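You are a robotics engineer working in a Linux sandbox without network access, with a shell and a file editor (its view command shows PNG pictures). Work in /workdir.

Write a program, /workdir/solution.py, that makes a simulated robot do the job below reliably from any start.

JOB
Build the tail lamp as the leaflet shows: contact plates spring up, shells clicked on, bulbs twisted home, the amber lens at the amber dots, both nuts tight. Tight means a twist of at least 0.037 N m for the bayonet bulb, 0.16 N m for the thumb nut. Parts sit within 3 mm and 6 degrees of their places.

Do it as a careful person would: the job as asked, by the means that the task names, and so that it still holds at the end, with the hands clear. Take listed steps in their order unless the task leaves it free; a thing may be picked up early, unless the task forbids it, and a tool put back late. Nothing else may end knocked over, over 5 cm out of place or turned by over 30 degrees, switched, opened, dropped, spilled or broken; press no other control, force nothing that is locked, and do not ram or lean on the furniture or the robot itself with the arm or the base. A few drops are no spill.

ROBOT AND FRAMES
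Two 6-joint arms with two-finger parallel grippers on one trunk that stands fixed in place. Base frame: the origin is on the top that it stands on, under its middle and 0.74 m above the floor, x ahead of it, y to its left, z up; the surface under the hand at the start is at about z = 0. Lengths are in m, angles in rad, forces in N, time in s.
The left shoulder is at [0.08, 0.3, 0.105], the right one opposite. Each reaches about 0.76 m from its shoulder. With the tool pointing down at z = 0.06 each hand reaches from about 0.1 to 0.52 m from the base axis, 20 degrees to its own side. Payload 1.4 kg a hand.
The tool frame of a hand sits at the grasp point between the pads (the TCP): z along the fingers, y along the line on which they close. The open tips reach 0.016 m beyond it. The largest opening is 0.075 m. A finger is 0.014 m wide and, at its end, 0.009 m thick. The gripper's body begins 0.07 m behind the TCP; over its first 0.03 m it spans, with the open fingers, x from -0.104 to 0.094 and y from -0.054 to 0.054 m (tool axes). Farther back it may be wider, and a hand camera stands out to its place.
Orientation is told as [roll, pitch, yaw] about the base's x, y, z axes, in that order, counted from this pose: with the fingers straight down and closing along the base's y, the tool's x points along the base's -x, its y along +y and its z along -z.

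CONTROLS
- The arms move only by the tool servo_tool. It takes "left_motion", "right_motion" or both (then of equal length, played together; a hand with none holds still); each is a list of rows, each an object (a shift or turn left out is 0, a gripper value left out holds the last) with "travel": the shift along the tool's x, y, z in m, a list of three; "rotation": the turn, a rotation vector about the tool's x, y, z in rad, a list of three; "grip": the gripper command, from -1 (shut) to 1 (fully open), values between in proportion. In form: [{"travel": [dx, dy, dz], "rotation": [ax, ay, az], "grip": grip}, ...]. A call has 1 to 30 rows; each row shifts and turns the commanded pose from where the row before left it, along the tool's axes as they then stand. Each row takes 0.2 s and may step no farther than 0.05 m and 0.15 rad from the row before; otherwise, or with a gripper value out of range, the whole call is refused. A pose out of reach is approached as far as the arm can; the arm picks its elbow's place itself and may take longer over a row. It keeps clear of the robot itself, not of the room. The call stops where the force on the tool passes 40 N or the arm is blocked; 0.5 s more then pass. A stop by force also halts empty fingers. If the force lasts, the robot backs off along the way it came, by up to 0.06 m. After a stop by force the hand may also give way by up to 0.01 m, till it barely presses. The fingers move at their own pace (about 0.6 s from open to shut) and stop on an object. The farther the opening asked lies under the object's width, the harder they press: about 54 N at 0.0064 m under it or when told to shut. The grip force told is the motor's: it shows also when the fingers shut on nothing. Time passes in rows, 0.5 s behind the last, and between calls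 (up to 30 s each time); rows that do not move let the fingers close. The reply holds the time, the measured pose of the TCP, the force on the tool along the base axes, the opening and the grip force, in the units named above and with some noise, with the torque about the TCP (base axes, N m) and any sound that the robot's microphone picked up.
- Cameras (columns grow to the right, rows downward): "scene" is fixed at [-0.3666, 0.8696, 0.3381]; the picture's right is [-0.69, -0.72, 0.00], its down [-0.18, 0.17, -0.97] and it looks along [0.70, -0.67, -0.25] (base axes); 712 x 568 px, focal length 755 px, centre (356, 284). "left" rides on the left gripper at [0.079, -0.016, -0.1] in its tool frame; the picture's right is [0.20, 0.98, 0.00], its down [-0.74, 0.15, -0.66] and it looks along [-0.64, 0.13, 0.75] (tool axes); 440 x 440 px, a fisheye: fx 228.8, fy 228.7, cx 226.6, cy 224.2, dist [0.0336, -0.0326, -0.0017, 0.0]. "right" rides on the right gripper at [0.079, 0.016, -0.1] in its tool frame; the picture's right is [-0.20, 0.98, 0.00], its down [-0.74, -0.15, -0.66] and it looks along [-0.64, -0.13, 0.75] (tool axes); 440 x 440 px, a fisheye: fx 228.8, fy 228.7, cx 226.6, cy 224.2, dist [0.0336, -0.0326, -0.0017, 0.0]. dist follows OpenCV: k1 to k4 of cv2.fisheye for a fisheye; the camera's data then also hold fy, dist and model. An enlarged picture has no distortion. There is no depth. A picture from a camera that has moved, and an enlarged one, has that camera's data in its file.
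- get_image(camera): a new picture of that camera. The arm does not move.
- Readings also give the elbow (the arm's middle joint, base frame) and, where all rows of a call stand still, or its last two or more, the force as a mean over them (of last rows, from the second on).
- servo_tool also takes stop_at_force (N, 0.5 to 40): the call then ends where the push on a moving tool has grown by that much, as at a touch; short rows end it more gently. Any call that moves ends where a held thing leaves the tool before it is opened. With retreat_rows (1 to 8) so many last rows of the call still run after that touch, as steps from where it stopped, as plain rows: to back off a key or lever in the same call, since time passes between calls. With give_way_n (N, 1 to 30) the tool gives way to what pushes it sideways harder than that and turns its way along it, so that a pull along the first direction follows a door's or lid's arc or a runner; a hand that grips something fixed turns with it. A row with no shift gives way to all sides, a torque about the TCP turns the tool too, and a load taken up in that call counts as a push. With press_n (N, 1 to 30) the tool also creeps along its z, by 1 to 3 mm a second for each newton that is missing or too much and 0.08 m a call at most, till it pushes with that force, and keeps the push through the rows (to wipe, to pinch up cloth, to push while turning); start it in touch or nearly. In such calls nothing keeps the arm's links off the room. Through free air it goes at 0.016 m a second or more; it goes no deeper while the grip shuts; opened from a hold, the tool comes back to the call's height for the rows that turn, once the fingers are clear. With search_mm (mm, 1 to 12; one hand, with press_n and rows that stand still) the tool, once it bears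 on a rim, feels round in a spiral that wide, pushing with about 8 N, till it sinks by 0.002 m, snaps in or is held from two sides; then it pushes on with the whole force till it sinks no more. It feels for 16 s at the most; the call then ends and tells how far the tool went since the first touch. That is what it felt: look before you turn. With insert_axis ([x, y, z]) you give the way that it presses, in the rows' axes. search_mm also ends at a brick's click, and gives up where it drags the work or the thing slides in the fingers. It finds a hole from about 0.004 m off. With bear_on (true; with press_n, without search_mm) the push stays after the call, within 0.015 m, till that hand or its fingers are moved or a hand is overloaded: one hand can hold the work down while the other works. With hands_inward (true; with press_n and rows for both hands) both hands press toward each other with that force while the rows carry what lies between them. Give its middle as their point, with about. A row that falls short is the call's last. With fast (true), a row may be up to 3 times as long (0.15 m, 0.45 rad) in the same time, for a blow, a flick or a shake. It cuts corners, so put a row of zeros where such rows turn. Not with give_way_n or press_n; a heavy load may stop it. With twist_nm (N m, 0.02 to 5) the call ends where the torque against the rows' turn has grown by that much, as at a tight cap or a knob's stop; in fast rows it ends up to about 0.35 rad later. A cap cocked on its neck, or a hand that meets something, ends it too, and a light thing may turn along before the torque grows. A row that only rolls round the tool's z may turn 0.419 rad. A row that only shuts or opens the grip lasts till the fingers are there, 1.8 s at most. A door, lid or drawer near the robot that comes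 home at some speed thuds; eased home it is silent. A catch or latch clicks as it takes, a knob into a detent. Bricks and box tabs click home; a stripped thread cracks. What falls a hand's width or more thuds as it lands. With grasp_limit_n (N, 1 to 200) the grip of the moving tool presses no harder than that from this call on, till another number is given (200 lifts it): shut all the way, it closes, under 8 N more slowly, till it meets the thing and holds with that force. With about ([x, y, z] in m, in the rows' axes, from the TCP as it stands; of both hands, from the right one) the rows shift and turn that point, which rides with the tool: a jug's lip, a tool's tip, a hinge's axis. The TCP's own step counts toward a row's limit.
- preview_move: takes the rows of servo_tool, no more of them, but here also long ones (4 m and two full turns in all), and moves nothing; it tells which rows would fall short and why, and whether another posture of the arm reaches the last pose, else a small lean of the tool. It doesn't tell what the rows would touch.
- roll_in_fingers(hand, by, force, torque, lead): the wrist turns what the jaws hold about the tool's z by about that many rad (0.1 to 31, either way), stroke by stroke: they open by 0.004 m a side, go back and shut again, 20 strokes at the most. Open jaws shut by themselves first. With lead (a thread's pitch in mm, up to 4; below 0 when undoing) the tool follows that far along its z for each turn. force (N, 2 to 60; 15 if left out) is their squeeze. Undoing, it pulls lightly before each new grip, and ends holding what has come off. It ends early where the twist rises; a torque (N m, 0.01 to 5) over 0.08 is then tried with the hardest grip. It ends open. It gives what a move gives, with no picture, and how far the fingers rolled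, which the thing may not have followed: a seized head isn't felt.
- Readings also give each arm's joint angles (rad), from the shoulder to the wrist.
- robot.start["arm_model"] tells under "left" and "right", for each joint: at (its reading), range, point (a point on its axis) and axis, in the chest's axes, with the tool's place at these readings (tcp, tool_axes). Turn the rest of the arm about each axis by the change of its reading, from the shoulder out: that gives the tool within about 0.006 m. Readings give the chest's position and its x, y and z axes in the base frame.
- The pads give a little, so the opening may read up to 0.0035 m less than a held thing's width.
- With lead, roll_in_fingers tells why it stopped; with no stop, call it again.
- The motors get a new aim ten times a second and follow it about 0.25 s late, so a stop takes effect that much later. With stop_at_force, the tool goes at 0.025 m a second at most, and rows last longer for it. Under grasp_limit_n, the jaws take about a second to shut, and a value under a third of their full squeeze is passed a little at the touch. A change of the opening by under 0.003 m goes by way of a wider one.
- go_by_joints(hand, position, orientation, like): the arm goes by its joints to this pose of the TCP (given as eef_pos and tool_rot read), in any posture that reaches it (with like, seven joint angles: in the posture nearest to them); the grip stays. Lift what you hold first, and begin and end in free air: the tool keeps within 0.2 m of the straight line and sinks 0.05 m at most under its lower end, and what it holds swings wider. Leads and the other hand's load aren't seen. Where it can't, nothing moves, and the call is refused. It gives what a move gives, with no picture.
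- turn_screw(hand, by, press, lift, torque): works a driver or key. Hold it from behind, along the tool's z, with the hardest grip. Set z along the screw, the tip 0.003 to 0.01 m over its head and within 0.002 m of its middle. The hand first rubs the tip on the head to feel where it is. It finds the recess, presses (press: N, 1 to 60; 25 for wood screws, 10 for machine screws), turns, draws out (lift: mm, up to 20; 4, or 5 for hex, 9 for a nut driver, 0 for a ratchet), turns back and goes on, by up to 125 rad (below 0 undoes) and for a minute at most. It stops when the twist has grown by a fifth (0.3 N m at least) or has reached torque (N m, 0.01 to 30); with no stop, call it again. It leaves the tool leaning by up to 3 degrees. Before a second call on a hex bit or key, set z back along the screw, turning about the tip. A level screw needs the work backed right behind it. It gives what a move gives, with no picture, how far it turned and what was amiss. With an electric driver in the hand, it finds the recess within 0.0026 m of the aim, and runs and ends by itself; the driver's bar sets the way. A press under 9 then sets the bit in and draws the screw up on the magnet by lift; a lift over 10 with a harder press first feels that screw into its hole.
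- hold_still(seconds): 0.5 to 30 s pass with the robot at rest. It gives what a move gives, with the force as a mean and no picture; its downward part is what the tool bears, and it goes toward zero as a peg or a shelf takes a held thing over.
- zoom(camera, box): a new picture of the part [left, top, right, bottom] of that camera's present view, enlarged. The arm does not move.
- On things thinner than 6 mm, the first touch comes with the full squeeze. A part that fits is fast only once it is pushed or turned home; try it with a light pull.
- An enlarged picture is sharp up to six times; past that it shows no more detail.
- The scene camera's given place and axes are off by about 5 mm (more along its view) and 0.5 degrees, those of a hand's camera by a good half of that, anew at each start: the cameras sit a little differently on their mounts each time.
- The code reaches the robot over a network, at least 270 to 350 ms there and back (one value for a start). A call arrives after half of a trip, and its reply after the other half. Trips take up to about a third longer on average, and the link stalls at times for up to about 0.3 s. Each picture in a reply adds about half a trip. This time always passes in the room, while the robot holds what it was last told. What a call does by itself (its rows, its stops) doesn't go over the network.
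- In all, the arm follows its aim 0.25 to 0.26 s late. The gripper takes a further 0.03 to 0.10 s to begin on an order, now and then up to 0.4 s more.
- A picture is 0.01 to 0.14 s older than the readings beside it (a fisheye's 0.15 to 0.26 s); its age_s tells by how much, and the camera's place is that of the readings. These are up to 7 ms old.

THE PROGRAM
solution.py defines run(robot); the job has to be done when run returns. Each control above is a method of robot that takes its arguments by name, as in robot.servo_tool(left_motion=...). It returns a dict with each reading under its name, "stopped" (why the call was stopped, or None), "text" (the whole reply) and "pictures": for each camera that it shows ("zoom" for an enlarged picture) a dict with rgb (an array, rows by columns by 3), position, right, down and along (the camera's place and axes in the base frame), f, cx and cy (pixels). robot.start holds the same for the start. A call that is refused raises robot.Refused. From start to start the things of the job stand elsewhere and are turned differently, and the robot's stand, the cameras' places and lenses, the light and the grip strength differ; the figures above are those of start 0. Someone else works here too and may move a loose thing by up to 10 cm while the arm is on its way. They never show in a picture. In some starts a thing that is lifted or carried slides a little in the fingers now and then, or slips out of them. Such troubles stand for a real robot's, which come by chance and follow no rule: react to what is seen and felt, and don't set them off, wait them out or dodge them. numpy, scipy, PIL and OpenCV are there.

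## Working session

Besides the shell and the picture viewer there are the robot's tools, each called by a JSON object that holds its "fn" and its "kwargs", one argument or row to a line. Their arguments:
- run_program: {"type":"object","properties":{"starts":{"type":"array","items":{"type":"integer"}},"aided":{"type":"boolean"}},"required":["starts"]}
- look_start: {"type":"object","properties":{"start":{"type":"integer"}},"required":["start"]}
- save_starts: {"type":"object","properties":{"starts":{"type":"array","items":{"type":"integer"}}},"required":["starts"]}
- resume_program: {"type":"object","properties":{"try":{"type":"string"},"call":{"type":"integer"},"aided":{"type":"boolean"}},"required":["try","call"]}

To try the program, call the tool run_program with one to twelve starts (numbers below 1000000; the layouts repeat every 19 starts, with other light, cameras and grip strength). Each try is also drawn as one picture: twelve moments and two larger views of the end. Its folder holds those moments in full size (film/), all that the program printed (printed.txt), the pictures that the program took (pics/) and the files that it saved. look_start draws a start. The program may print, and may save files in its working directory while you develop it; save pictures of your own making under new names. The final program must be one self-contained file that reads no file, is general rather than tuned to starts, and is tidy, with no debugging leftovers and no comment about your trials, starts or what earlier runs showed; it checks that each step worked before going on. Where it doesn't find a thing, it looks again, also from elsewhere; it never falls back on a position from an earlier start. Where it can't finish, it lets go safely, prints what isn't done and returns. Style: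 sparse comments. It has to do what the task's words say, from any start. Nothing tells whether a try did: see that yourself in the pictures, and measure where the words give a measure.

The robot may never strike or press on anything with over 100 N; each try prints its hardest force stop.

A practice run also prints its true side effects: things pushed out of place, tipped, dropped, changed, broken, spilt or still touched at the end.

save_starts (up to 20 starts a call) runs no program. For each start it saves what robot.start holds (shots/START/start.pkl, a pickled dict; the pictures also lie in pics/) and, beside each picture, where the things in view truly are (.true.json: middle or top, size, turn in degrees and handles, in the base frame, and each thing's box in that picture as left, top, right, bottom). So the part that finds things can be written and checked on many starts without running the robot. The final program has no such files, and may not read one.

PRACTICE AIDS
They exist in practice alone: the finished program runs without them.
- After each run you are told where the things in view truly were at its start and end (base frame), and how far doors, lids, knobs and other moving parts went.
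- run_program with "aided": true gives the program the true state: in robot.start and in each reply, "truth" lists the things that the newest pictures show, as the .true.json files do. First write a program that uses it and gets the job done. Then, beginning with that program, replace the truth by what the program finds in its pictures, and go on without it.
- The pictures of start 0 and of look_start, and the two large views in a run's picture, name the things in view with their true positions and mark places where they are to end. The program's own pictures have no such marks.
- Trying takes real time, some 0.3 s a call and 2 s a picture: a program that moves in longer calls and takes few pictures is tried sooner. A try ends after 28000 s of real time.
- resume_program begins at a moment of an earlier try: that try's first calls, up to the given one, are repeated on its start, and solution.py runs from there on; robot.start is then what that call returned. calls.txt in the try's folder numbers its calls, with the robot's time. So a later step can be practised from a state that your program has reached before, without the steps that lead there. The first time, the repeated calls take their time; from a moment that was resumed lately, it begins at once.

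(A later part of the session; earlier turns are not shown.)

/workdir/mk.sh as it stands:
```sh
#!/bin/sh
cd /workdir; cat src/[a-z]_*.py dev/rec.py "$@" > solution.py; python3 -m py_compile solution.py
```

```bash
cd /workdir; cat src/k_examine.py src/l_handle.py src/m_fit.py src/n_job.py dev/rec.py
```

```text
# ---------------------------------------------------------------- recognising a part from close by

def plate_guesses(view, dark, place):
    """The poses that put three of a contact plate's rivets on copper spots and explain its black disc best."""
    size = view.scale(place) * MM
    inside = cv2.morphologyEx(np.uint8(dark & (view.hidden == 0)), cv2.MORPH_OPEN, disc(1.5 * size))
    inside = cv2.erode(cv2.dilate(inside, disc(9 * size)), disc(11 * size))
    warmth = (view.smooth[..., 0] - view.smooth[..., 2]) * inside
    copper = cv2.GaussianBlur(warmth, (0, 0), 1.2 * size) - cv2.GaussianBlur(warmth, (0, 0), 2.6 * size)
    spots = np.argwhere((copper == cv2.dilate(copper, disc(6 * size))) & (copper > 0.5))[:, ::-1]
    spots = spots[norm(spots - view.pixels(place)) < 18 * size]
    spots = spots[np.argsort(-copper[spots[:, 1], spots[:, 0]])[:6]]
    if len(spots) < 3:
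        return []
    frame = turn_onto(EZ, place - view.pose.p)
    rays = view.rays(spots) @ frame
    seen = np.array(list(itertools.combinations(rays[:, :2] / rays[:, 2:], 3)))
    triples = np.array(list(itertools.permutations(PLATE.rivets * MM + EZ, 3)))
    affine = np.linalg.solve(triples[:, None], seen).reshape(-1, 3, 2)
    _, stretch, axes = np.linalg.svd(affine[:, :2].transpose(0, 2, 1))
    distance = 1 / stretch[:, :1]
    slant = axes[:, 1] * np.sqrt(1 - (stretch[:, 1:] * distance) ** 2 + 1e-9)
    xy = np.concatenate([np.dstack([affine[:, :2] * distance[..., None], k * slant]) for k in (-1, 1)])
    R = frame @ np.dstack([xy[:, 0], xy[:, 1], np.cross(xy[:, 0], xy[:, 1])])
    face = view.pose.p + np.tile(np.c_[affine[:, 2] * distance, distance], (2, 1)) @ frame.T
    up = R[..., 2] @ frame[:, 2] < 0
    poses = Pose(R, face - R[..., 2] * 4 * MM * up[:, None])

    def seen_at(image, points, origins):
        return sample(np.float32(image), view.pixels(points * MM @ R.transpose(0, 2, 1) + origins[:, None])).mean(1)
    score = (2 * seen_at(np.clip(copper / copper.max() * 2, -1, 1), PLATE.rivets, face) + seen_at(dark, spokes(24) * 12, face)
             - seen_at(dark, spokes(24) * 16, poses.p + R[..., 2] * 2 * MM) - (np.abs(face[:, 2] - 0.012) > 0.03))
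    guesses = []
    for i in np.argsort(-score)[:80]:
        if len(guesses) < 14 and all(norm(poses[i].minus(other)[3:]) > 10 * DEG for other in guesses):
            guesses.append(poses[i])
    return guesses + [Pose(turn_onto(pose.z, EZ) @ pose.R, pose.p) for pose in guesses if pose.z[2] > 0.8][:3]


def round_guesses(view, kind, place):
    """The poses in which a turned part may stand or lie where a blob of its colour is seen."""
    lying = [spin.R @ rot(EY * kind.lying * DEG) for spin in turns(24)]
    poses = [resting(kind.model, R) for R in [np.eye(3), rot(EX * np.pi)] + lying]
    coloured = EZ * 9 * MM if kind is LIGHT else kind.model.middle
    return [pose.shifted(flat(view.on_plane(view.pixels(place), pose(coloured)[2]) - pose(coloured))) for pose in poses]


def merit(fit):
    return fit.count * (1.5 - 0.5 / max(fit.share, 0.01)) * (1.25 if fit.pose.z[2] > 0.7 else 1)


def recognise(view, table, blob):
    """The kind and the fit that explain a close view of a blob best."""
    size = view.scale(blob.place) * MM
    if blob.shade == CONTACT.shade:
        guesses = plate_guesses(view, shades(view, table)["dark"], blob.place)
        for _ in range(2):
            fits = [(CONTACT, fit_edges([view], PLATE, pose, spread(8 * MM, 10 * DEG), 1.5 * size)) for pose in guesses]
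            guesses = [fit.pose for _, fit in sorted(fits, key=lambda pair: -merit(pair[1]))[:6]]
    else:
        guesses = [(kind, pose) for kind in KINDS if kind.shade == blob.shade for pose in round_guesses(view, kind, blob.place)]
        scores = [slide_edges(view, kind.model, pose, 9 * size, 0.6 * size)[1] + (pose.z[2] > 0.9) for kind, pose in guesses]
        fits = []
        for kind, pose in [guesses[i] for i in np.argsort(scores)[::-1][:6]]:
            sway = 1 * DEG + 6 * DEG * EZ * (abs(pose.z[2]) < 0.9)
            fits.append((kind, locate(view, kind.model, pose, spread([0.01, 0.01, 0.004], sway), 0.01, 0.012)))
    return max(fits, key=lambda pair: merit(pair[1]), default=(None, Fit(None, 0.0, 0, None)))


def sight_thing(arm, thing, across, least=0.45):
    """Looks closely at a thing that lies where it is believed, give or take across, and corrects its pose."""
    view = arm.unblocked(arm.zoom(thing.points, across + 4 * MM), thing)
    doubt = arm.belief.doubt(arm.belief.slopes(arm.hand, view.q, lambda x: thing.pose))
    tilt = (0.5 if thing.pose.z[2] > 0.999 else 3) * DEG
    spin = (0.5 if isinstance(thing.model, Round) and thing.upright else 6) * DEG
    doubt += np.diag([across, across, 1.5 * MM, tilt, tilt, spin]) ** 2
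    fit = locate(view, thing.model, thing.pose, np.linalg.inv(doubt), across, 2 * np.sqrt(doubt[2, 2]))
    if fit.share > least:
        thing.pose = fit.pose
    return fit.share > least


def sight_held(arm, across, least=0.4):
    """Measures how the held thing sits in the fingers."""
    thing = arm.held
    thing.pose = arm.tool @ arm.grasp
    view = arm.unblocked(arm.zoom(thing.points, across + 4 * MM), thing)
    tool = arm.belief.tool(arm.hand, view.q)
    axes = np.kron(np.eye(2), tool.R)
    prior = axes @ spread([across / 2, 0.7 * MM, across / 2], [1.5 * DEG, 4 * DEG, 1.5 * DEG]) @ axes.T
    fit = locate(view, thing.model, tool @ arm.grasp, prior, across, across)
    if fit.share > least:
        arm.grasp, thing.pose = tool.inv @ fit.pose, fit.pose
    return fit.share > least


def unclaimed_blobs(cell, arm, view, thing):
    """Blobs of a thing's colour near where it was that are no other thing's, the nearest first."""
    def claimed(blob):
        gap = min(norm(flat(blob.place - thing.middle)), 0.03)
        return any(norm(flat(blob.place - other.middle)) < gap for other in cell.things
                   if other.kind.shade == blob.shade and other is not thing)
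    found = [blob for blob in blobs(view, shades(view, arm.table)) if blob.shade == thing.kind.shade
             and norm(blob.place - thing.middle) < 0.14 and plausible(cell, blob.shade, blob.place) and not claimed(blob)]
    return sorted(found, key=lambda blob: norm(blob.place - thing.middle))


def examine(cell, thing):
    """Looks at a thing, from several sides if need be, till its kind and pose are sure; forgets it if they are not."""
    used, thing.sure = [], False
    for _ in range(3 if thing.votes > 0.4 else 1):
        arm, tool = cell.viewpoint(thing.middle, 0.08, used)
        cell.engage(arm)
        arm.travel(tool, OPENING)
        used.append(arm.belief.camera(arm.hand, arm.q).p)
        if thing.kind is FRAME:
            thing.sure = sight_thing(arm, thing, 0.03, 0.55)
        else:
            for blob in unclaimed_blobs(cell, arm, arm.unblocked(arm.look(), thing), thing)[:2]:
                view = arm.zoom(blob.place[None], np.hypot(thing.model.radius, thing.model.height / 2) + 0.012)
                kind, fit = recognise(arm.unblocked(view, thing), arm.table, blob)
                if fit.share > 0.5:
                    thing.kind, thing.pose, thing.sure = kind, fit.pose, True
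                    break
        if thing.sure:
            if angle(thing.pose.z, EZ) < 6 * DEG:
                thing.pose.R = turn_onto(thing.pose.z, EZ) @ thing.pose.R
            thing.votes = 1.0
            return
    cell.things.remove(thing)


# ---------------------------------------------------------------- handling parts

def above(arm, tool, height):
    """The pose over a tool pose at which the hand and its load are at a height."""
    return arm.belief.tool(arm.hand, arm.raised(tool, height, arm.body()))


def take(cell, thing, move):
    arm, name = move.arm, thing.kind.name
    cell.engage(arm)
    thing.tried.append((arm.hand, (thing.pose @ move.hold).R))
    arm.travel(above(arm, thing.pose @ move.hold, thing.points[:, 2].max() + 0.015), move.opening)
    if not sight_thing(arm, thing, 15 * MM):
        raise Failed(f"the {name} is not where it was")
    tool = thing.pose @ move.hold
    up = unit(EZ - tool.R[:, 1] * tool.R[2, 1])
    arm.line(tool.shifted(up * (10 * MM + max(thing.points[:, 2].max() - tool(EZ * 0.016)[2] - 0.015, 0))), shake=SHAKE)
    if not sight_thing(arm, thing, 5 * MM):
        raise Failed(f"the {name} is not where it was")
    tool = thing.pose @ move.hold
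    arm.line(tool.shifted(up * 2 * MM), 6 * MM, shake=SHAKE[2:])
    arm.settle(tool, 1.2 * MM, 2)
    arm.grip(0, grasp_limit_n=thing.kind.squeeze)
    if abs(arm.opening + 1.5 * MM - move.grasp.width) > 4 * MM:
        raise Failed(f"the fingers missed the {name}")
    arm.held, arm.grasp = thing, move.hold.inv
    arm.line(arm.tool.shifted(EZ * 0.02), 8 * MM)
    if not sight_held(arm, 5 * MM):
        raise Failed(f"the {name} is not in the hand")
    thing.tried = []


def let_go(arm):
    """Opens the hand a little and lifts it clear of what it held."""
    thing = arm.held
    thing.pose, arm.held = arm.tool @ arm.grasp, None
    arm.grip(min(arm.opening + 14 * MM, OPENING))
    arm.line(above(arm, arm.tool, thing.points[:, 2].max() + 0.012), 0.01)


def put_down(arm, goal):
    thing = arm.held
    arm.travel(goal.shifted(EZ * 0.02) @ arm.grasp.inv)
    sight_held(arm, 4 * MM)
    arm.line(goal.shifted(EZ * 4 * MM) @ arm.grasp.inv, 6 * MM, shake=SHAKE[2:])
    arm.press(3)
    arm.relax()
    let_go(arm)
    thing.sure = False


# ---------------------------------------------------------------- fitting a part into the lamp

class Fitter:
    """Sets the part in a hand into its place at y along the lamp."""

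    def __init__(self, arm, y, goal):
        self.arm, self.cell, self.y, self.thing, self.kind = arm, arm.cell, y, arm.held, arm.held.kind
        self.fitting, self.spin = self.kind.fitting, Pose(arm.belief.lamp().R.T @ goal.R)

    def tool(self, height, turn=0.0):
        """The tool's pose with the part's foot at a height over its place, turned clockwise."""
        place = self.arm.belief.lamp() @ Pose(p=[0, self.y * MM, height])
        return place @ self.spin @ Pose(rot(-EZ * turn)) @ self.arm.grasp.inv

    @property
    def height(self):
        return self.arm.tool(self.arm.grasp.p)[2]

    def look(self):
        self.arm.sight_lamp()
        if not sight_held(self.arm, 4 * MM) and not sight_held(self.arm, 12 * MM) and self.kind is not CONTACT:
            raise Failed(f"the {self.kind.name} has shifted in the hand")

    def approach(self):
        """Over the place; the bezel hides the jig, so that is first looked at from beside it."""
        arm, entry = self.arm, self.fitting.entry
        arm.travel(above(arm, self.tool(entry).shifted(-EX * 0.09 * (self.kind is FRAME)), entry + 0.012))
        self.look()
        arm.line(above(arm, self.tool(entry + 4 * MM), 0), shake=SHAKE)
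        if self.fitting.rim < entry:
            self.lower(self.fitting.rim + 4 * MM)

    def lower(self, height):
        self.arm.line(self.tool(height), 3 * MM, shake=(0.8, 0.6, 0.3))

    def enter(self, **options):
        """From just above the rim down till it bears; tells whether it went in."""
        self.look()
        self.arm.settle(self.tool(self.fitting.rim + 3 * MM), 0.6 * MM)
        self.lower(self.fitting.bears + 1 * MM)
        self.arm.press(self.fitting.push, **options)
        return self.height < self.fitting.inside

    def insert(self):
        self.approach()
        for options in ({}, {}, dict(search_mm=3), dict(search_mm=5)):
            self.cell.sounds.clear()
            if self.enter(**options) or "snap" in self.cell.sounds:
                return
            self.arm.relax()
            self.lower(self.fitting.rim + 4 * MM)
        raise Failed(f"the {self.kind.name} does not go into its place")

    def click(self):
        """Presses till the last sound heard is the shell's snap."""
        for force in (10, 18, 26):
            if self.cell.sounds[-1:] == ["snap"]:
                return
            self.arm.press(force)
        if self.cell.sounds[-1:] != ["snap"]:
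            raise Failed("the socket shell does not click")

    def stroke(self, height, start, end):
        """Turns the hand, sinking with the thread, and tells the torque against it."""
        pitch = self.kind.twist.pitch / (2 * np.pi)
        angles = np.linspace(start, end, int(abs(end - start) / 0.13) + 2)
        self.arm.sweep([self.tool(max(height - pitch * a, self.fitting.rest), a) for a in angles])
        return self.arm.torque[2]

    def tighten(self):
        """Turns the part home; the squeeze is such that the fingers slip well above the torque needed."""
        arm, twist = self.arm, self.kind.twist
        reach = longest_stroke(arm, self.cell.room(self.thing), self.cell.seat(self.kind, self.y), self.kind.grasps[0])[2]
        marks = np.linspace(0, reach, int(reach / np.clip(twist.turn / 24, 15 * DEG, 50 * DEG)) + 2)
        height, torques = self.height, []
        arm.relax()
        for _ in range(int(twist.turn / reach) + 1):
            for start, end in zip(marks, marks[1:]):
                torques.append(self.stroke(height, start, end))
                if len(torques) > 4 and min(torques[-3:]) > np.median(torques[:-3]) + twist.torque:
                    return
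            height -= twist.pitch * reach / (2 * np.pi)
            arm.grip(arm.opening + 9 * MM)
            self.stroke(height, reach, 0)
            arm.settle(self.tool(max(height, self.fitting.rest)), 1 * MM, 2)
            arm.grip(0, grasp_limit_n=twist.squeeze)
        raise Failed(f"the {self.kind.name} does not get tight")

    def run(self):
        arm, thing = self.arm, self.thing
        self.insert()
        if self.kind is SOCKET:
            self.click()
        if self.kind.twist:
            self.tighten()
        else:
            arm.relax()
        let_go(arm)
        thing.seat, thing.pose = self.y, self.cell.seat(self.kind, self.y) @ self.spin
        arm.sight_lamp()
        sight_thing(arm, thing, 5 * MM)
        thing.pose = self.cell.seat(self.kind, self.y) @ self.spin


# ---------------------------------------------------------------- the job

STEPS = ((CONTACT, SOCKETS), (SOCKET, SOCKETS), (LIGHT, SOCKETS), (AMBER, SOCKETS[:1]), (RED, SOCKETS[1:2]),
         (WHITE, SOCKETS[2:]), (FRAME, (0,)), (THUMB, STUDS))


def empty_places(cell, kind, places):
    return [y for y in places if not any(thing.kind is kind and thing.seat == y for thing in cell.things)]


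def advance(cell, kind, empty):
    """Takes one step toward filling a place: a look, a move across the table or the fitting itself."""
    alike = sorted((thing for thing in cell.things if thing.seat is None and thing.kind.shade == kind.shade
                    and (thing.kind is kind or not thing.sure)), key=lambda thing: (thing.kind is not kind, -thing.votes))
    if not alike:
        return survey(cell)
    loose = [thing for thing in alike[:len(empty)] if thing.kind is alike[0].kind and thing.votes > 0.5 * alike[0].votes]
    y = max(empty, key=lambda y: norm(cell.seat(kind, y).p - np.mean([thing.middle for thing in loose], 0)))
    seat = cell.seat(kind, y)
    thing = min(loose, key=lambda thing: norm(thing.middle - seat.p) - 0.1 * thing.sure)
    if not thing.sure:
        return examine(cell, thing)
    room = cell.room(thing)
    move = plan(cell.arms, room, thing, seat, cell.spots(room, thing))
    if np.isinf(move.cost):
        thing.sure = False
        raise Failed(f"the {kind.name} cannot be reached")
    try:
        take(cell, thing, move)
        if move.final:
            Fitter(move.arm, y, move.goal).run()
        else:
            put_down(move.arm, move.goal)
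    except Failed:
        recover(cell, move.arm, thing)
        raise


def recover(cell, arm, thing):
    """Leaves the hand empty and the thing to be looked at anew."""
    thing.sure = False
    if arm.held:
        thing.pose = arm.tool @ arm.grasp
        if arm.opening > 3 * MM or thing.kind is CONTACT:
            room = cell.room(thing)
            spots = cell.spots(room, thing)
            goals = stack([Pose(p=spot) for spot in spots])[:, None] @ turns(12) @ resting(thing.model, thing.pose.R)
            costs = strain(arm, room, goals @ arm.grasp.inv, arm.opening + 14 * MM, 0.02) + 5 * norm(goals.p - thing.pose.p)
            put_down(arm, goals[np.unravel_index(np.argmin(costs), costs.shape)])
        thing.pose, arm.held = Pose(p=flat(thing.pose.p)), None
    arm.grip(max(arm.opening, 0.03))


def fill(cell, kind, places):
    trouble = None
    for _ in range(15 * len(places)):
        if not empty_places(cell, kind, places):
            return
        try:
            advance(cell, kind, empty_places(cell, kind, places))
        except Failed as error:
            trouble = error
    if empty_places(cell, kind, places):
        raise trouble or Failed(f"no {kind.name} is to be found")


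def run(robot):
    cell = Cell(robot)
    try:
        for arm in cell.arms:
            arm.sight_fingers(arm.view(robot.start["pictures"][arm.hand]))
        survey(cell, first=True)
        for kind, places in STEPS:
            fill(cell, kind, places)
    except Failed as error:
        print("Stopped:", error)
    for arm in cell.arms:
        if not arm.parked:
            cell.park(arm)
    missing = [f"{len(empty)} x {kind.name}" for kind, places in STEPS for empty in [empty_places(cell, kind, places)] if empty]
    print("Not done: " + ", ".join(missing) if missing else "The tail lamp is built.")
# ---- development recorder
import pickle, time, os
from PIL import Image
np.set_printoptions(linewidth=200,suppress=True,precision=1)
LOG=open('log.txt','w');N=[0];SC=np.array([MM]*3+[DEG]*3)
def P(*a): print(N[0],*a,file=LOG,flush=True)
_call=Cell.call
def _c(self,name,**k):
    r=_call(self,name,**k);N[0]+=1
    if name not in('get_image','zoom'):
        h=k.get('hand') or ('left' if 'left_motion' in k else 'right');a=self.arms[HANDS.index(h)]
        extra=[l for l in r['text'].split('\n') if l and not l.startswith(('left_','right_','t:','chest','left joint','right joint'))]
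        opt={x:y for x,y in k.items() if not x.endswith('motion') and x!='hand'}
        if name!='preview_move': P(' ',name[:5],h[0],len(k.get(h+'_motion',[])),'t%.0f'%r['t'],a.tool.p*1000,'F',np.round(a.force).astype(int),'w%.1f'%(a.opening*1000),opt or '',r['stopped'] or '',extra or '')
    elif 'heard' in r['text']: P('  pic',[l for l in r['text'].split('\n') if 'heard' in l])
    return r
Cell.call=_c
def _draw(v,model,pose,text):
    k=440/v.size.max();im=cv2.resize((255*(v.rgb/255)**.7*(1-.3*v.hidden[...,None])).astype('uint8'),None,fx=k,fy=k)
    for u in in_picture(v,model,pose)[1]: cv2.circle(im,tuple(np.round(((u+.5)*k-.5)*16).astype(int).tolist()),8,(255,0,255),-1,cv2.LINE_AA,4)
    cv2.putText(im,text,(3,14),0,.45,(255,255,0),1,cv2.LINE_AA);return im
_locate=locate
def locate(view,model,pose,prior,across,deep=0.,turn=0.):
    f=_locate(view,model,pose,prior,across,deep,turn);name={id(SHELL):'shell',id(LENS):'lens',id(BULB):'bulb',id(NUT):'nut'}.get(id(model),type(model).__name__)
    P('   fit',name,'%.2f'%f.share,f.count,f.pose.p*1000,'d',f.pose.minus(pose)/SC)
    os.makedirs('fit',exist_ok=True);Image.fromarray(_draw(view,model,f.pose,'%d %s %.2f'%(N[0],name,f.share))).save('fit/%03d_%s.jpg'%(N[0],name),quality=88)
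    pickle.dump((view.pose.R,view.pose.p,f.pose.R,f.pose.p,pose.R,pose.p,np.packbits(view.hidden),prior,across,deep),open('fit/%03d_%s.pkl'%(N[0],name),'wb'))
    return f
NAMED={'bulb contact plate':CONTACT,'socket shell':SOCKET,'bayonet bulb':LIGHT,'amber lens':AMBER,'red lens':RED,'white lens':WHITE,'bezel':FRAME,'thumb nut':THUMB}
def checkpoint(cell,name):
    b=cell.belief;T=lambda p:p and (p.R,p.p)
    d=dict(n=N[0],x=b.x,P=b.P,start=cell.start0,things=[(t.kind.name,T(t.pose),t.seat,t.sure,t.votes,t.tried) for t in cell.things],fix=cell.fixtures,bare=cell.bare,
           arms=[(T(a.aim),T(a.read),a.q,a.opening,a.held and cell.things.index(a.held),T(a.grasp),a.table,a.parked) for a in cell.arms])
    pickle.dump(d,open('ck_%s.pkl'%name,'wb'));P('== checkpoint',name)
def restore(robot,path):
    d=pickle.load(open('/workdir/runs/'+path,'rb'))
    class R: start=d['start']
    cell=Cell(R);cell.robot=robot;cell.start0=d['start'];cell.belief.x,cell.belief.P=d['x'],d['P'];N[0]=d['n'];cell.fixtures,cell.bare=d['fix'],d['bare'];K={k.name:k for k in KINDS}
    for n,p,*s in d['things']: t=Thing(K[n],Pose(*p));t.seat,t.sure,t.votes,t.tried=s;cell.things.append(t)
    for a,(aim,read,q,o,h,g,a.table,a.parked) in zip(cell.arms,d['arms']):
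        a.aim,a.read,a.q,a.opening=Pose(*aim),Pose(*read),q,o;a.held=None if h is None else cell.things[h];a.grasp=g and Pose(*g)
    return cell
def wrap(owner,name,before=None,after=None):
    d=owner if isinstance(owner,dict) else None;f=d[name] if d else getattr(owner,name)
    def g(*a,**k):
        if before: before(*a,**k)
        try: r=f(*a,**k)
        except Failed as e:
            if not hasattr(e,'told'): e.told=1;P('FAILED in',name,e)
            raise
        if after: after(r,*a,**k)
        return r
    if d: d[name]=g
    else: setattr(owner,name,g)
TRUE={}
def _truth(r,cell,*a,**k):
    tr=r.get('truth') or []
    if isinstance(tr,dict): tr=tr['things']
    if a[0] in('get_image','zoom'):
        TRUE['all']=tr
        for t in tr:
            if 'back' in t['name']: TRUE['back']=np.array(t['centre'])*[1,1,0]
wrap(Cell,'call',after=_truth)
def T(f,tag,new=False):
    arm=f.arm
    if new and TRUE.get('all'): arm.cell.call('get_image',camera=arm.hand)
    s=TRUE.get('back',arm.cell.belief.lamp().p)+[0,f.y*MM,0];pose=arm.tool@arm.grasp;est=arm.belief.lamp().inv(pose.p)-[0,f.y*MM,0]
    tr=[(*np.round((np.array(t['centre'])-s)*1000).astype(int).tolist()[:2],round(t['foot_top_z'][0]*1000),t['yaw'],t['tilt']) for t in TRUE.get('all',[]) if norm((np.array(t['centre'])-s)[:2])<.025 and NAMED.get(t['name']) is f.kind]
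    P('>>',tag,f.kind.name.replace(' ','_'),f.y,arm.hand[0],'est',est*1000,'tilt %.0f'%(angle(pose.z,EZ)/DEG),'toolx',arm.tool.R[:2,0],'true',*(tr[0] if tr else ''))
def _stroke(r,f,h,a,b):
    arm=f.arm;t=arm.tool;P('>> stroke %.0f..%.0f'%(a/DEG,b/DEG),'Tz %.2f'%r,'t6 %.2f'%(r+np.cross(t.R[:,0]*.044,arm.force)[2]),'lag %.1f'%(arm.aim.minus(arm.read)[5]/DEG))
    if b>a and (f.kind is LIGHT or r>.13 or a==0): T(f,'turned',True)
G=globals()
wrap(Cell,'__init__',after=lambda r,c,robot:setattr(c,'start0',{k:v for k,v in robot.start.items() if k!='truth'}))
wrap(Fitter,'look',after=lambda r,f:T(f,'look'));wrap(Fitter,'enter',after=lambda r,f,**k:T(f,'entered' if r else 'STUCK',True));wrap(Fitter,'stroke',after=_stroke)
wrap(Fitter,'run',after=lambda r,f:(T(f,'LEFT'),checkpoint(f.cell,'%s%d'%(f.kind.name.split()[-1],f.y))))
wrap(G,'take',lambda c,t,m:P('## take',t.kind.name,t.middle*1000,'tilt %.0f'%(angle(t.pose.z,EZ)/DEG),m.arm.hand,'cost %.1f lean %.0f'%(m.cost,angle(m.hold.z,-EZ)/DEG),'final' if m.final else ('to',m.goal.p*1000,int(angle(m.goal.z,EZ)/DEG))))
wrap(G,'examine',lambda c,t:P('## examine',t.kind.name,t.middle*1000,'%.2f'%t.votes));wrap(G,'recognise',after=lambda r,*a:P('   recognised',r[0] and r[0].name,'%.2f'%r[1].share,r[0] and (r[1].pose.p*1000,int(angle(r[1].pose.z,EZ)/DEG))))
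wrap(G,'survey',lambda *a,**k:P('## survey'),lambda r,c,**k:(P([(t.kind.name.split()[-1],round(float(t.votes),2),*np.int32(t.middle/MM)[:2].tolist()) for t in c.things]),checkpoint(c,'survey')))
for _n in('advance','recover','put_down'): wrap(G,_n)
```

```bash
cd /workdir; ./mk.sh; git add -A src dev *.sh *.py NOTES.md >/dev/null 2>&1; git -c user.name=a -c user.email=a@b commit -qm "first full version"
```

```text
bash: git: command not found
```

{"fn": "run_program", "kwargs": {
  "starts": [12,3,6,7],
  "aided": true
}}

```text
start 12: the program ran to its end; ended at 1827 s after 874 calls; force stops 0; side effects: none; picture: runs/023_start12/film.png
truly, at the start (base frame, m): bulb contact plate middle [0.31, 0.156, 0.007], turned -74.0 degrees; bulb contact plate middle [0.204, 0.115, 0.007], turned -71.0 degrees; bulb contact plate middle [0.247, -0.059, 0.007], turned 132.0 degrees; amber lens middle [0.478, -0.062, 0.031], turned 63.0 degrees; red lens middle [0.491, 0.249, 0.031], turned 111.0 degrees; white lens middle [0.459, 0.03, 0.031], turned -15.0 degrees; bezel middle [0.493, -0.535, 0.017], turned -90.0 degrees; socket shell middle [0.372, 0.262, 0.017], turned 43.0 degrees; bayonet bulb middle [0.224, -0.294, 0.019], turned -67.0 degrees; socket shell middle [0.372, 0.146, 0.017], turned 67.0 degrees; bayonet bulb middle [0.236, -0.445, 0.024], turned 94.0 degrees; socket shell middle [0.378, 0.035, 0.017], turned 118.0 degrees; bayonet bulb middle [0.076, -0.471, 0.019], turned 151.0 degrees; thumb nut middle [0.404, -0.409, 0.008], turned -3.0 degrees; thumb nut middle [0.313, -0.481, 0.008], turned -180.0 degrees; tail lamp back middle [0.36, -0.2, 0.022], turned -90.0 degrees
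truly, at the end (base frame, m): 
Stopped: the thumb nut is not where it was
Not done: 2 x thumb nut

start 3: the program crashed; ended at 1256 s after 616 calls; force stops 0; side effects: tail bezel is still touched; picture: runs/023_start3/film.png
truly, at the start (base frame, m): bulb contact plate middle [0.2, 0.523, 0.007], turned -173.0 degrees; bulb contact plate middle [0.217, 0.458, 0.007], turned 63.0 degrees; bulb contact plate middle [0.198, 0.335, 0.007], turned 51.0 degrees; amber lens middle [0.357, 0.307, 0.031], turned -72.0 degrees; red lens middle [0.37, 0.517, 0.031], turned 145.0 degrees; white lens middle [0.416, 0.413, 0.031], turned -25.0 degrees; bezel middle [0.39, -0.119, 0.017], turned -90.0 degrees; socket shell middle [0.256, 0.533, 0.017], turned 166.0 degrees; bayonet bulb middle [0.171, -0.016, 0.019], turned -160.0 degrees; socket shell middle [0.281, 0.452, 0.017], turned 13.0 degrees; bayonet bulb middle [0.294, -0.079, 0.019], turned -100.0 degrees; socket shell middle [0.307, 0.393, 0.017], turned 91.0 degrees; bayonet bulb middle [0.256, -0.239, 0.019], turned -145.0 degrees; thumb nut middle [0.25, -0.077, 0.008], turned -94.0 degrees; thumb nut middle [0.278, -0.124, 0.008], turned 49.0 degrees; taped shell carton middle [0.555, -0.37, 0.043], turned -95.0 degrees
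truly, at the end (base frame, m): amber lens middle [0.261, 0.215, 0.047], turned -130.0 degrees; red lens middle [0.26, 0.149, 0.047], turned -19.0 degrees; white lens middle [0.26, 0.083, 0.047], turned 145.0 degrees; bezel middle [0.261, 0.147, 0.052], turned -91.0 degrees; thumb nut middle [0.25, -0.077, 0.008], turned -94.0 degrees; tail lamp back middle [0.26, 0.149, 0.022], turned -90.0 degrees; plate board middle [0.16, 0.44, 0.009], turned -90.0 degrees; bulb block middle [0.16, -0.125, 0.009], turned -90.0 degrees; bezel rest middle [0.39, -0.119, 0.007], turned -90.0 degrees; leaflet middle [0.546, 0.133, 0.133], turned -89.0 degrees
Traceback (most recent call last):
  File "solution.py", line 1760, in advance
    Fitter(move.arm, y, move.goal).run()
    ~~~~~~~~~~~~~~~~~~~~~~~~~~~~~~~~~~^^
  File "solution.py", line 1857, in g
    try: r=f(*a,**k)
           ~^^^^^^^^
  File "solution.py", line 1716, in run
    self.insert()
    ~~~~~~~~~~~^^
  File "solution.py", line 1677, in insert
    raise Failed(f"the {self.kind.name} does not go into its place")
<run_path>.Failed: the bezel does not go into its place

During handling of the above exception, another exception occurred:

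Traceback (most recent call last):
  File "solution.py", line 1803, in run
    fill(cell, kind, places)
    ~~~~^^^^^^^^^^^^^^^^^^^^
  File "solution.py", line 1789, in fill
    advance(cell, kind, empty_places(cell, kind, places))
    ~~~~~~~^^^^^^^^^^^^^^^^^^^^^^^^^^^^^^^^^^^^^^^^^^^^^^
  File "solution.py", line 1857, in g
    try: r=f(*a,**k)
           ~^^^^^^^^
  File "solution.py", line 1764, in advance
    recover(cell, move.arm, thing)
    ~~~~~~~^^^^^^^^^^^^^^^^^^^^^^^
  File "solution.py", line 1857, in g
    try: r=f(*a,**k)
           ~^^^^^^^^
  File "solution.py", line 1776, in recover
    goals = stack([Pose(p=spot) for spot in spots])[:, None] @ turns(12) @ resting(thing.model, thing.pose.R)
            ~~~~~~~~~~~~~~~~~~~~~~~~~~~~~~~~~~~~~~~~~~~~~~~~~^~~~~~~~~~~
  File "solution.py", line 65, in __matmul__
    return Pose(self.R @ other.R, (self.R @ other.p[..., None])[..., 0] + self.p)
                ~~~~~~~^~~~~~~~~
ValueError: matmul: Input operand 1 has a mismatch in its core dimension 0, with gufunc signature (n?,k),(k,m?)->(n?,m?) (size 3 is different from 1)

start 6: the program ran to its end; ended at 1496 s after 759 calls; force stops 0; side effects: none; picture: runs/023_start6/film.png
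truly, at the start (base frame, m): bulb contact plate middle [0.122, 0.55, 0.007], turned -87.0 degrees; bulb contact plate middle [0.123, 0.464, 0.007], turned 7.0 degrees; bulb contact plate middle [0.144, 0.397, 0.007], turned 163.0 degrees; amber lens middle [0.424, 0.316, 0.031], turned -81.0 degrees; red lens middle [0.334, 0.694, 0.031], turned 61.0 degrees; white lens middle [0.421, 0.489, 0.031], turned 13.0 degrees; bezel middle [0.41, -0.123, 0.017], turned -77.0 degrees; socket shell middle [0.31, 0.617, 0.017], turned -95.0 degrees; bayonet bulb middle [0.25, 0.076, 0.019], turned 139.0 degrees; socket shell middle [0.338, 0.533, 0.017], turned 96.0 degrees; bayonet bulb middle [0.144, -0.033, 0.019], turned 159.0 degrees; socket shell middle [0.343, 0.427, 0.017], turned -136.0 degrees; bayonet bulb middle [0.099, 0.048, 0.019], turned 17.0 degrees; thumb nut middle [0.284, -0.013, 0.008], turned -36.0 degrees; thumb nut middle [0.278, -0.107, 0.008], turned 84.0 degrees; bezel rest middle [0.41, -0.123, 0.007], turned -77.0 degrees
truly, at the end (base frame, m): amber lens middle [0.31, 0.266, 0.047], turned -85.0 degrees; red lens middle [0.311, 0.2, 0.047], turned -66.0 degrees; white lens middle [0.31, 0.135, 0.047], turned -75.0 degrees; bezel middle [0.31, 0.2, 0.026], turned -90.0 degrees; thumb nut middle [0.194, 0.178, 0.008], turned -129.0 degrees; thumb nut middle [0.278, -0.107, 0.008], turned 84.0 degrees; plate board middle [0.21, 0.49, 0.009], turned -90.0 degrees; bulb block middle [0.21, -0.075, 0.009], turned -90.0 degrees; bezel rest middle [0.41, -0.123, 0.007], turned -77.0 degrees; tail lamp back middle [0.311, 0.2, 0.022], turned -90.0 degrees; taped shell carton middle [0.605, -0.32, 0.043], turned -95.0 degrees
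Stopped: the right hand did not get where it was sent
Not done: 2 x thumb nut

start 7: the program ran to its end; ended at 1377 s after 678 calls; force stops 1, the hardest at 40 N; side effects: none; picture: runs/023_start7/film.png
truly, at the start (base frame, m): bulb contact plate middle [0.154, 0.078, 0.007], turned 48.0 degrees; bulb contact plate middle [0.121, 0.012, 0.007], turned 180.0 degrees; bulb contact plate middle [0.244, -0.102, 0.007], turned 58.0 degrees; amber lens middle [0.424, -0.147, 0.031], turned 82.0 degrees; red lens middle [0.394, 0.161, 0.031], turned -75.0 degrees; white lens middle [0.533, 0.024, 0.031], turned 95.0 degrees; bezel middle [0.42, -0.577, 0.017], turned -96.0 degrees; socket shell middle [0.283, 0.168, 0.017], turned 138.0 degrees; bayonet bulb middle [0.332, -0.492, 0.019], turned -159.0 degrees; socket shell middle [0.385, 0.035, 0.017], turned -154.0 degrees; bayonet bulb middle [0.154, -0.45, 0.019], turned -70.0 degrees; socket shell middle [0.364, -0.034, 0.017], turned 75.0 degrees; bayonet bulb middle [0.116, -0.59, 0.019], turned 114.0 degrees; thumb nut middle [0.203, -0.401, 0.008], turned 132.0 degrees; thumb nut middle [0.34, -0.588, 0.008], turned 30.0 degrees; bulb block middle [0.21, -0.525, 0.009], turned -90.0 degrees
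truly, at the end (base frame, m): bulb contact plate middle [0.27, -0.15, 0.034], turned -127.0 degrees; amber lens middle [0.424, -0.147, 0.031], turned 82.0 degrees; red lens middle [0.394, 0.161, 0.031], turned -75.0 degrees; white lens middle [0.533, 0.024, 0.031], turned 95.0 degrees; bezel middle [0.42, -0.577, 0.017], turned -96.0 degrees; socket shell middle [0.271, -0.15, 0.04], turned 38.0 degrees; bayonet bulb middle [0.215, -0.187, 0.055], turned -126.0 degrees; socket shell middle [0.216, -0.186, 0.035], turned 75.0 degrees; bayonet bulb middle [0.269, -0.15, 0.06], turned 98.0 degrees; socket shell middle [0.161, -0.223, 0.03], turned -24.0 degrees; bayonet bulb middle [0.309, -0.232, 0.017], turned 19.0 degrees; thumb nut middle [0.203, -0.401, 0.008], turned 132.0 degrees; thumb nut middle [0.34, -0.588, 0.008], turned 30.0 degrees; bulb block middle [0.21, -0.525, 0.009], turned -90.0 degrees; plate board middle [0.21, 0.04, 0.009], turned -90.0 degrees; bezel rest middle [0.42, -0.577, 0.007], turned -96.0 degrees
Stopped: the bulb cannot be reached
Not done: 2 x bulb, 1 x amber lens, 1 x red lens, 1 x white lens, 1 x bezel, 2 x thumb nut
```

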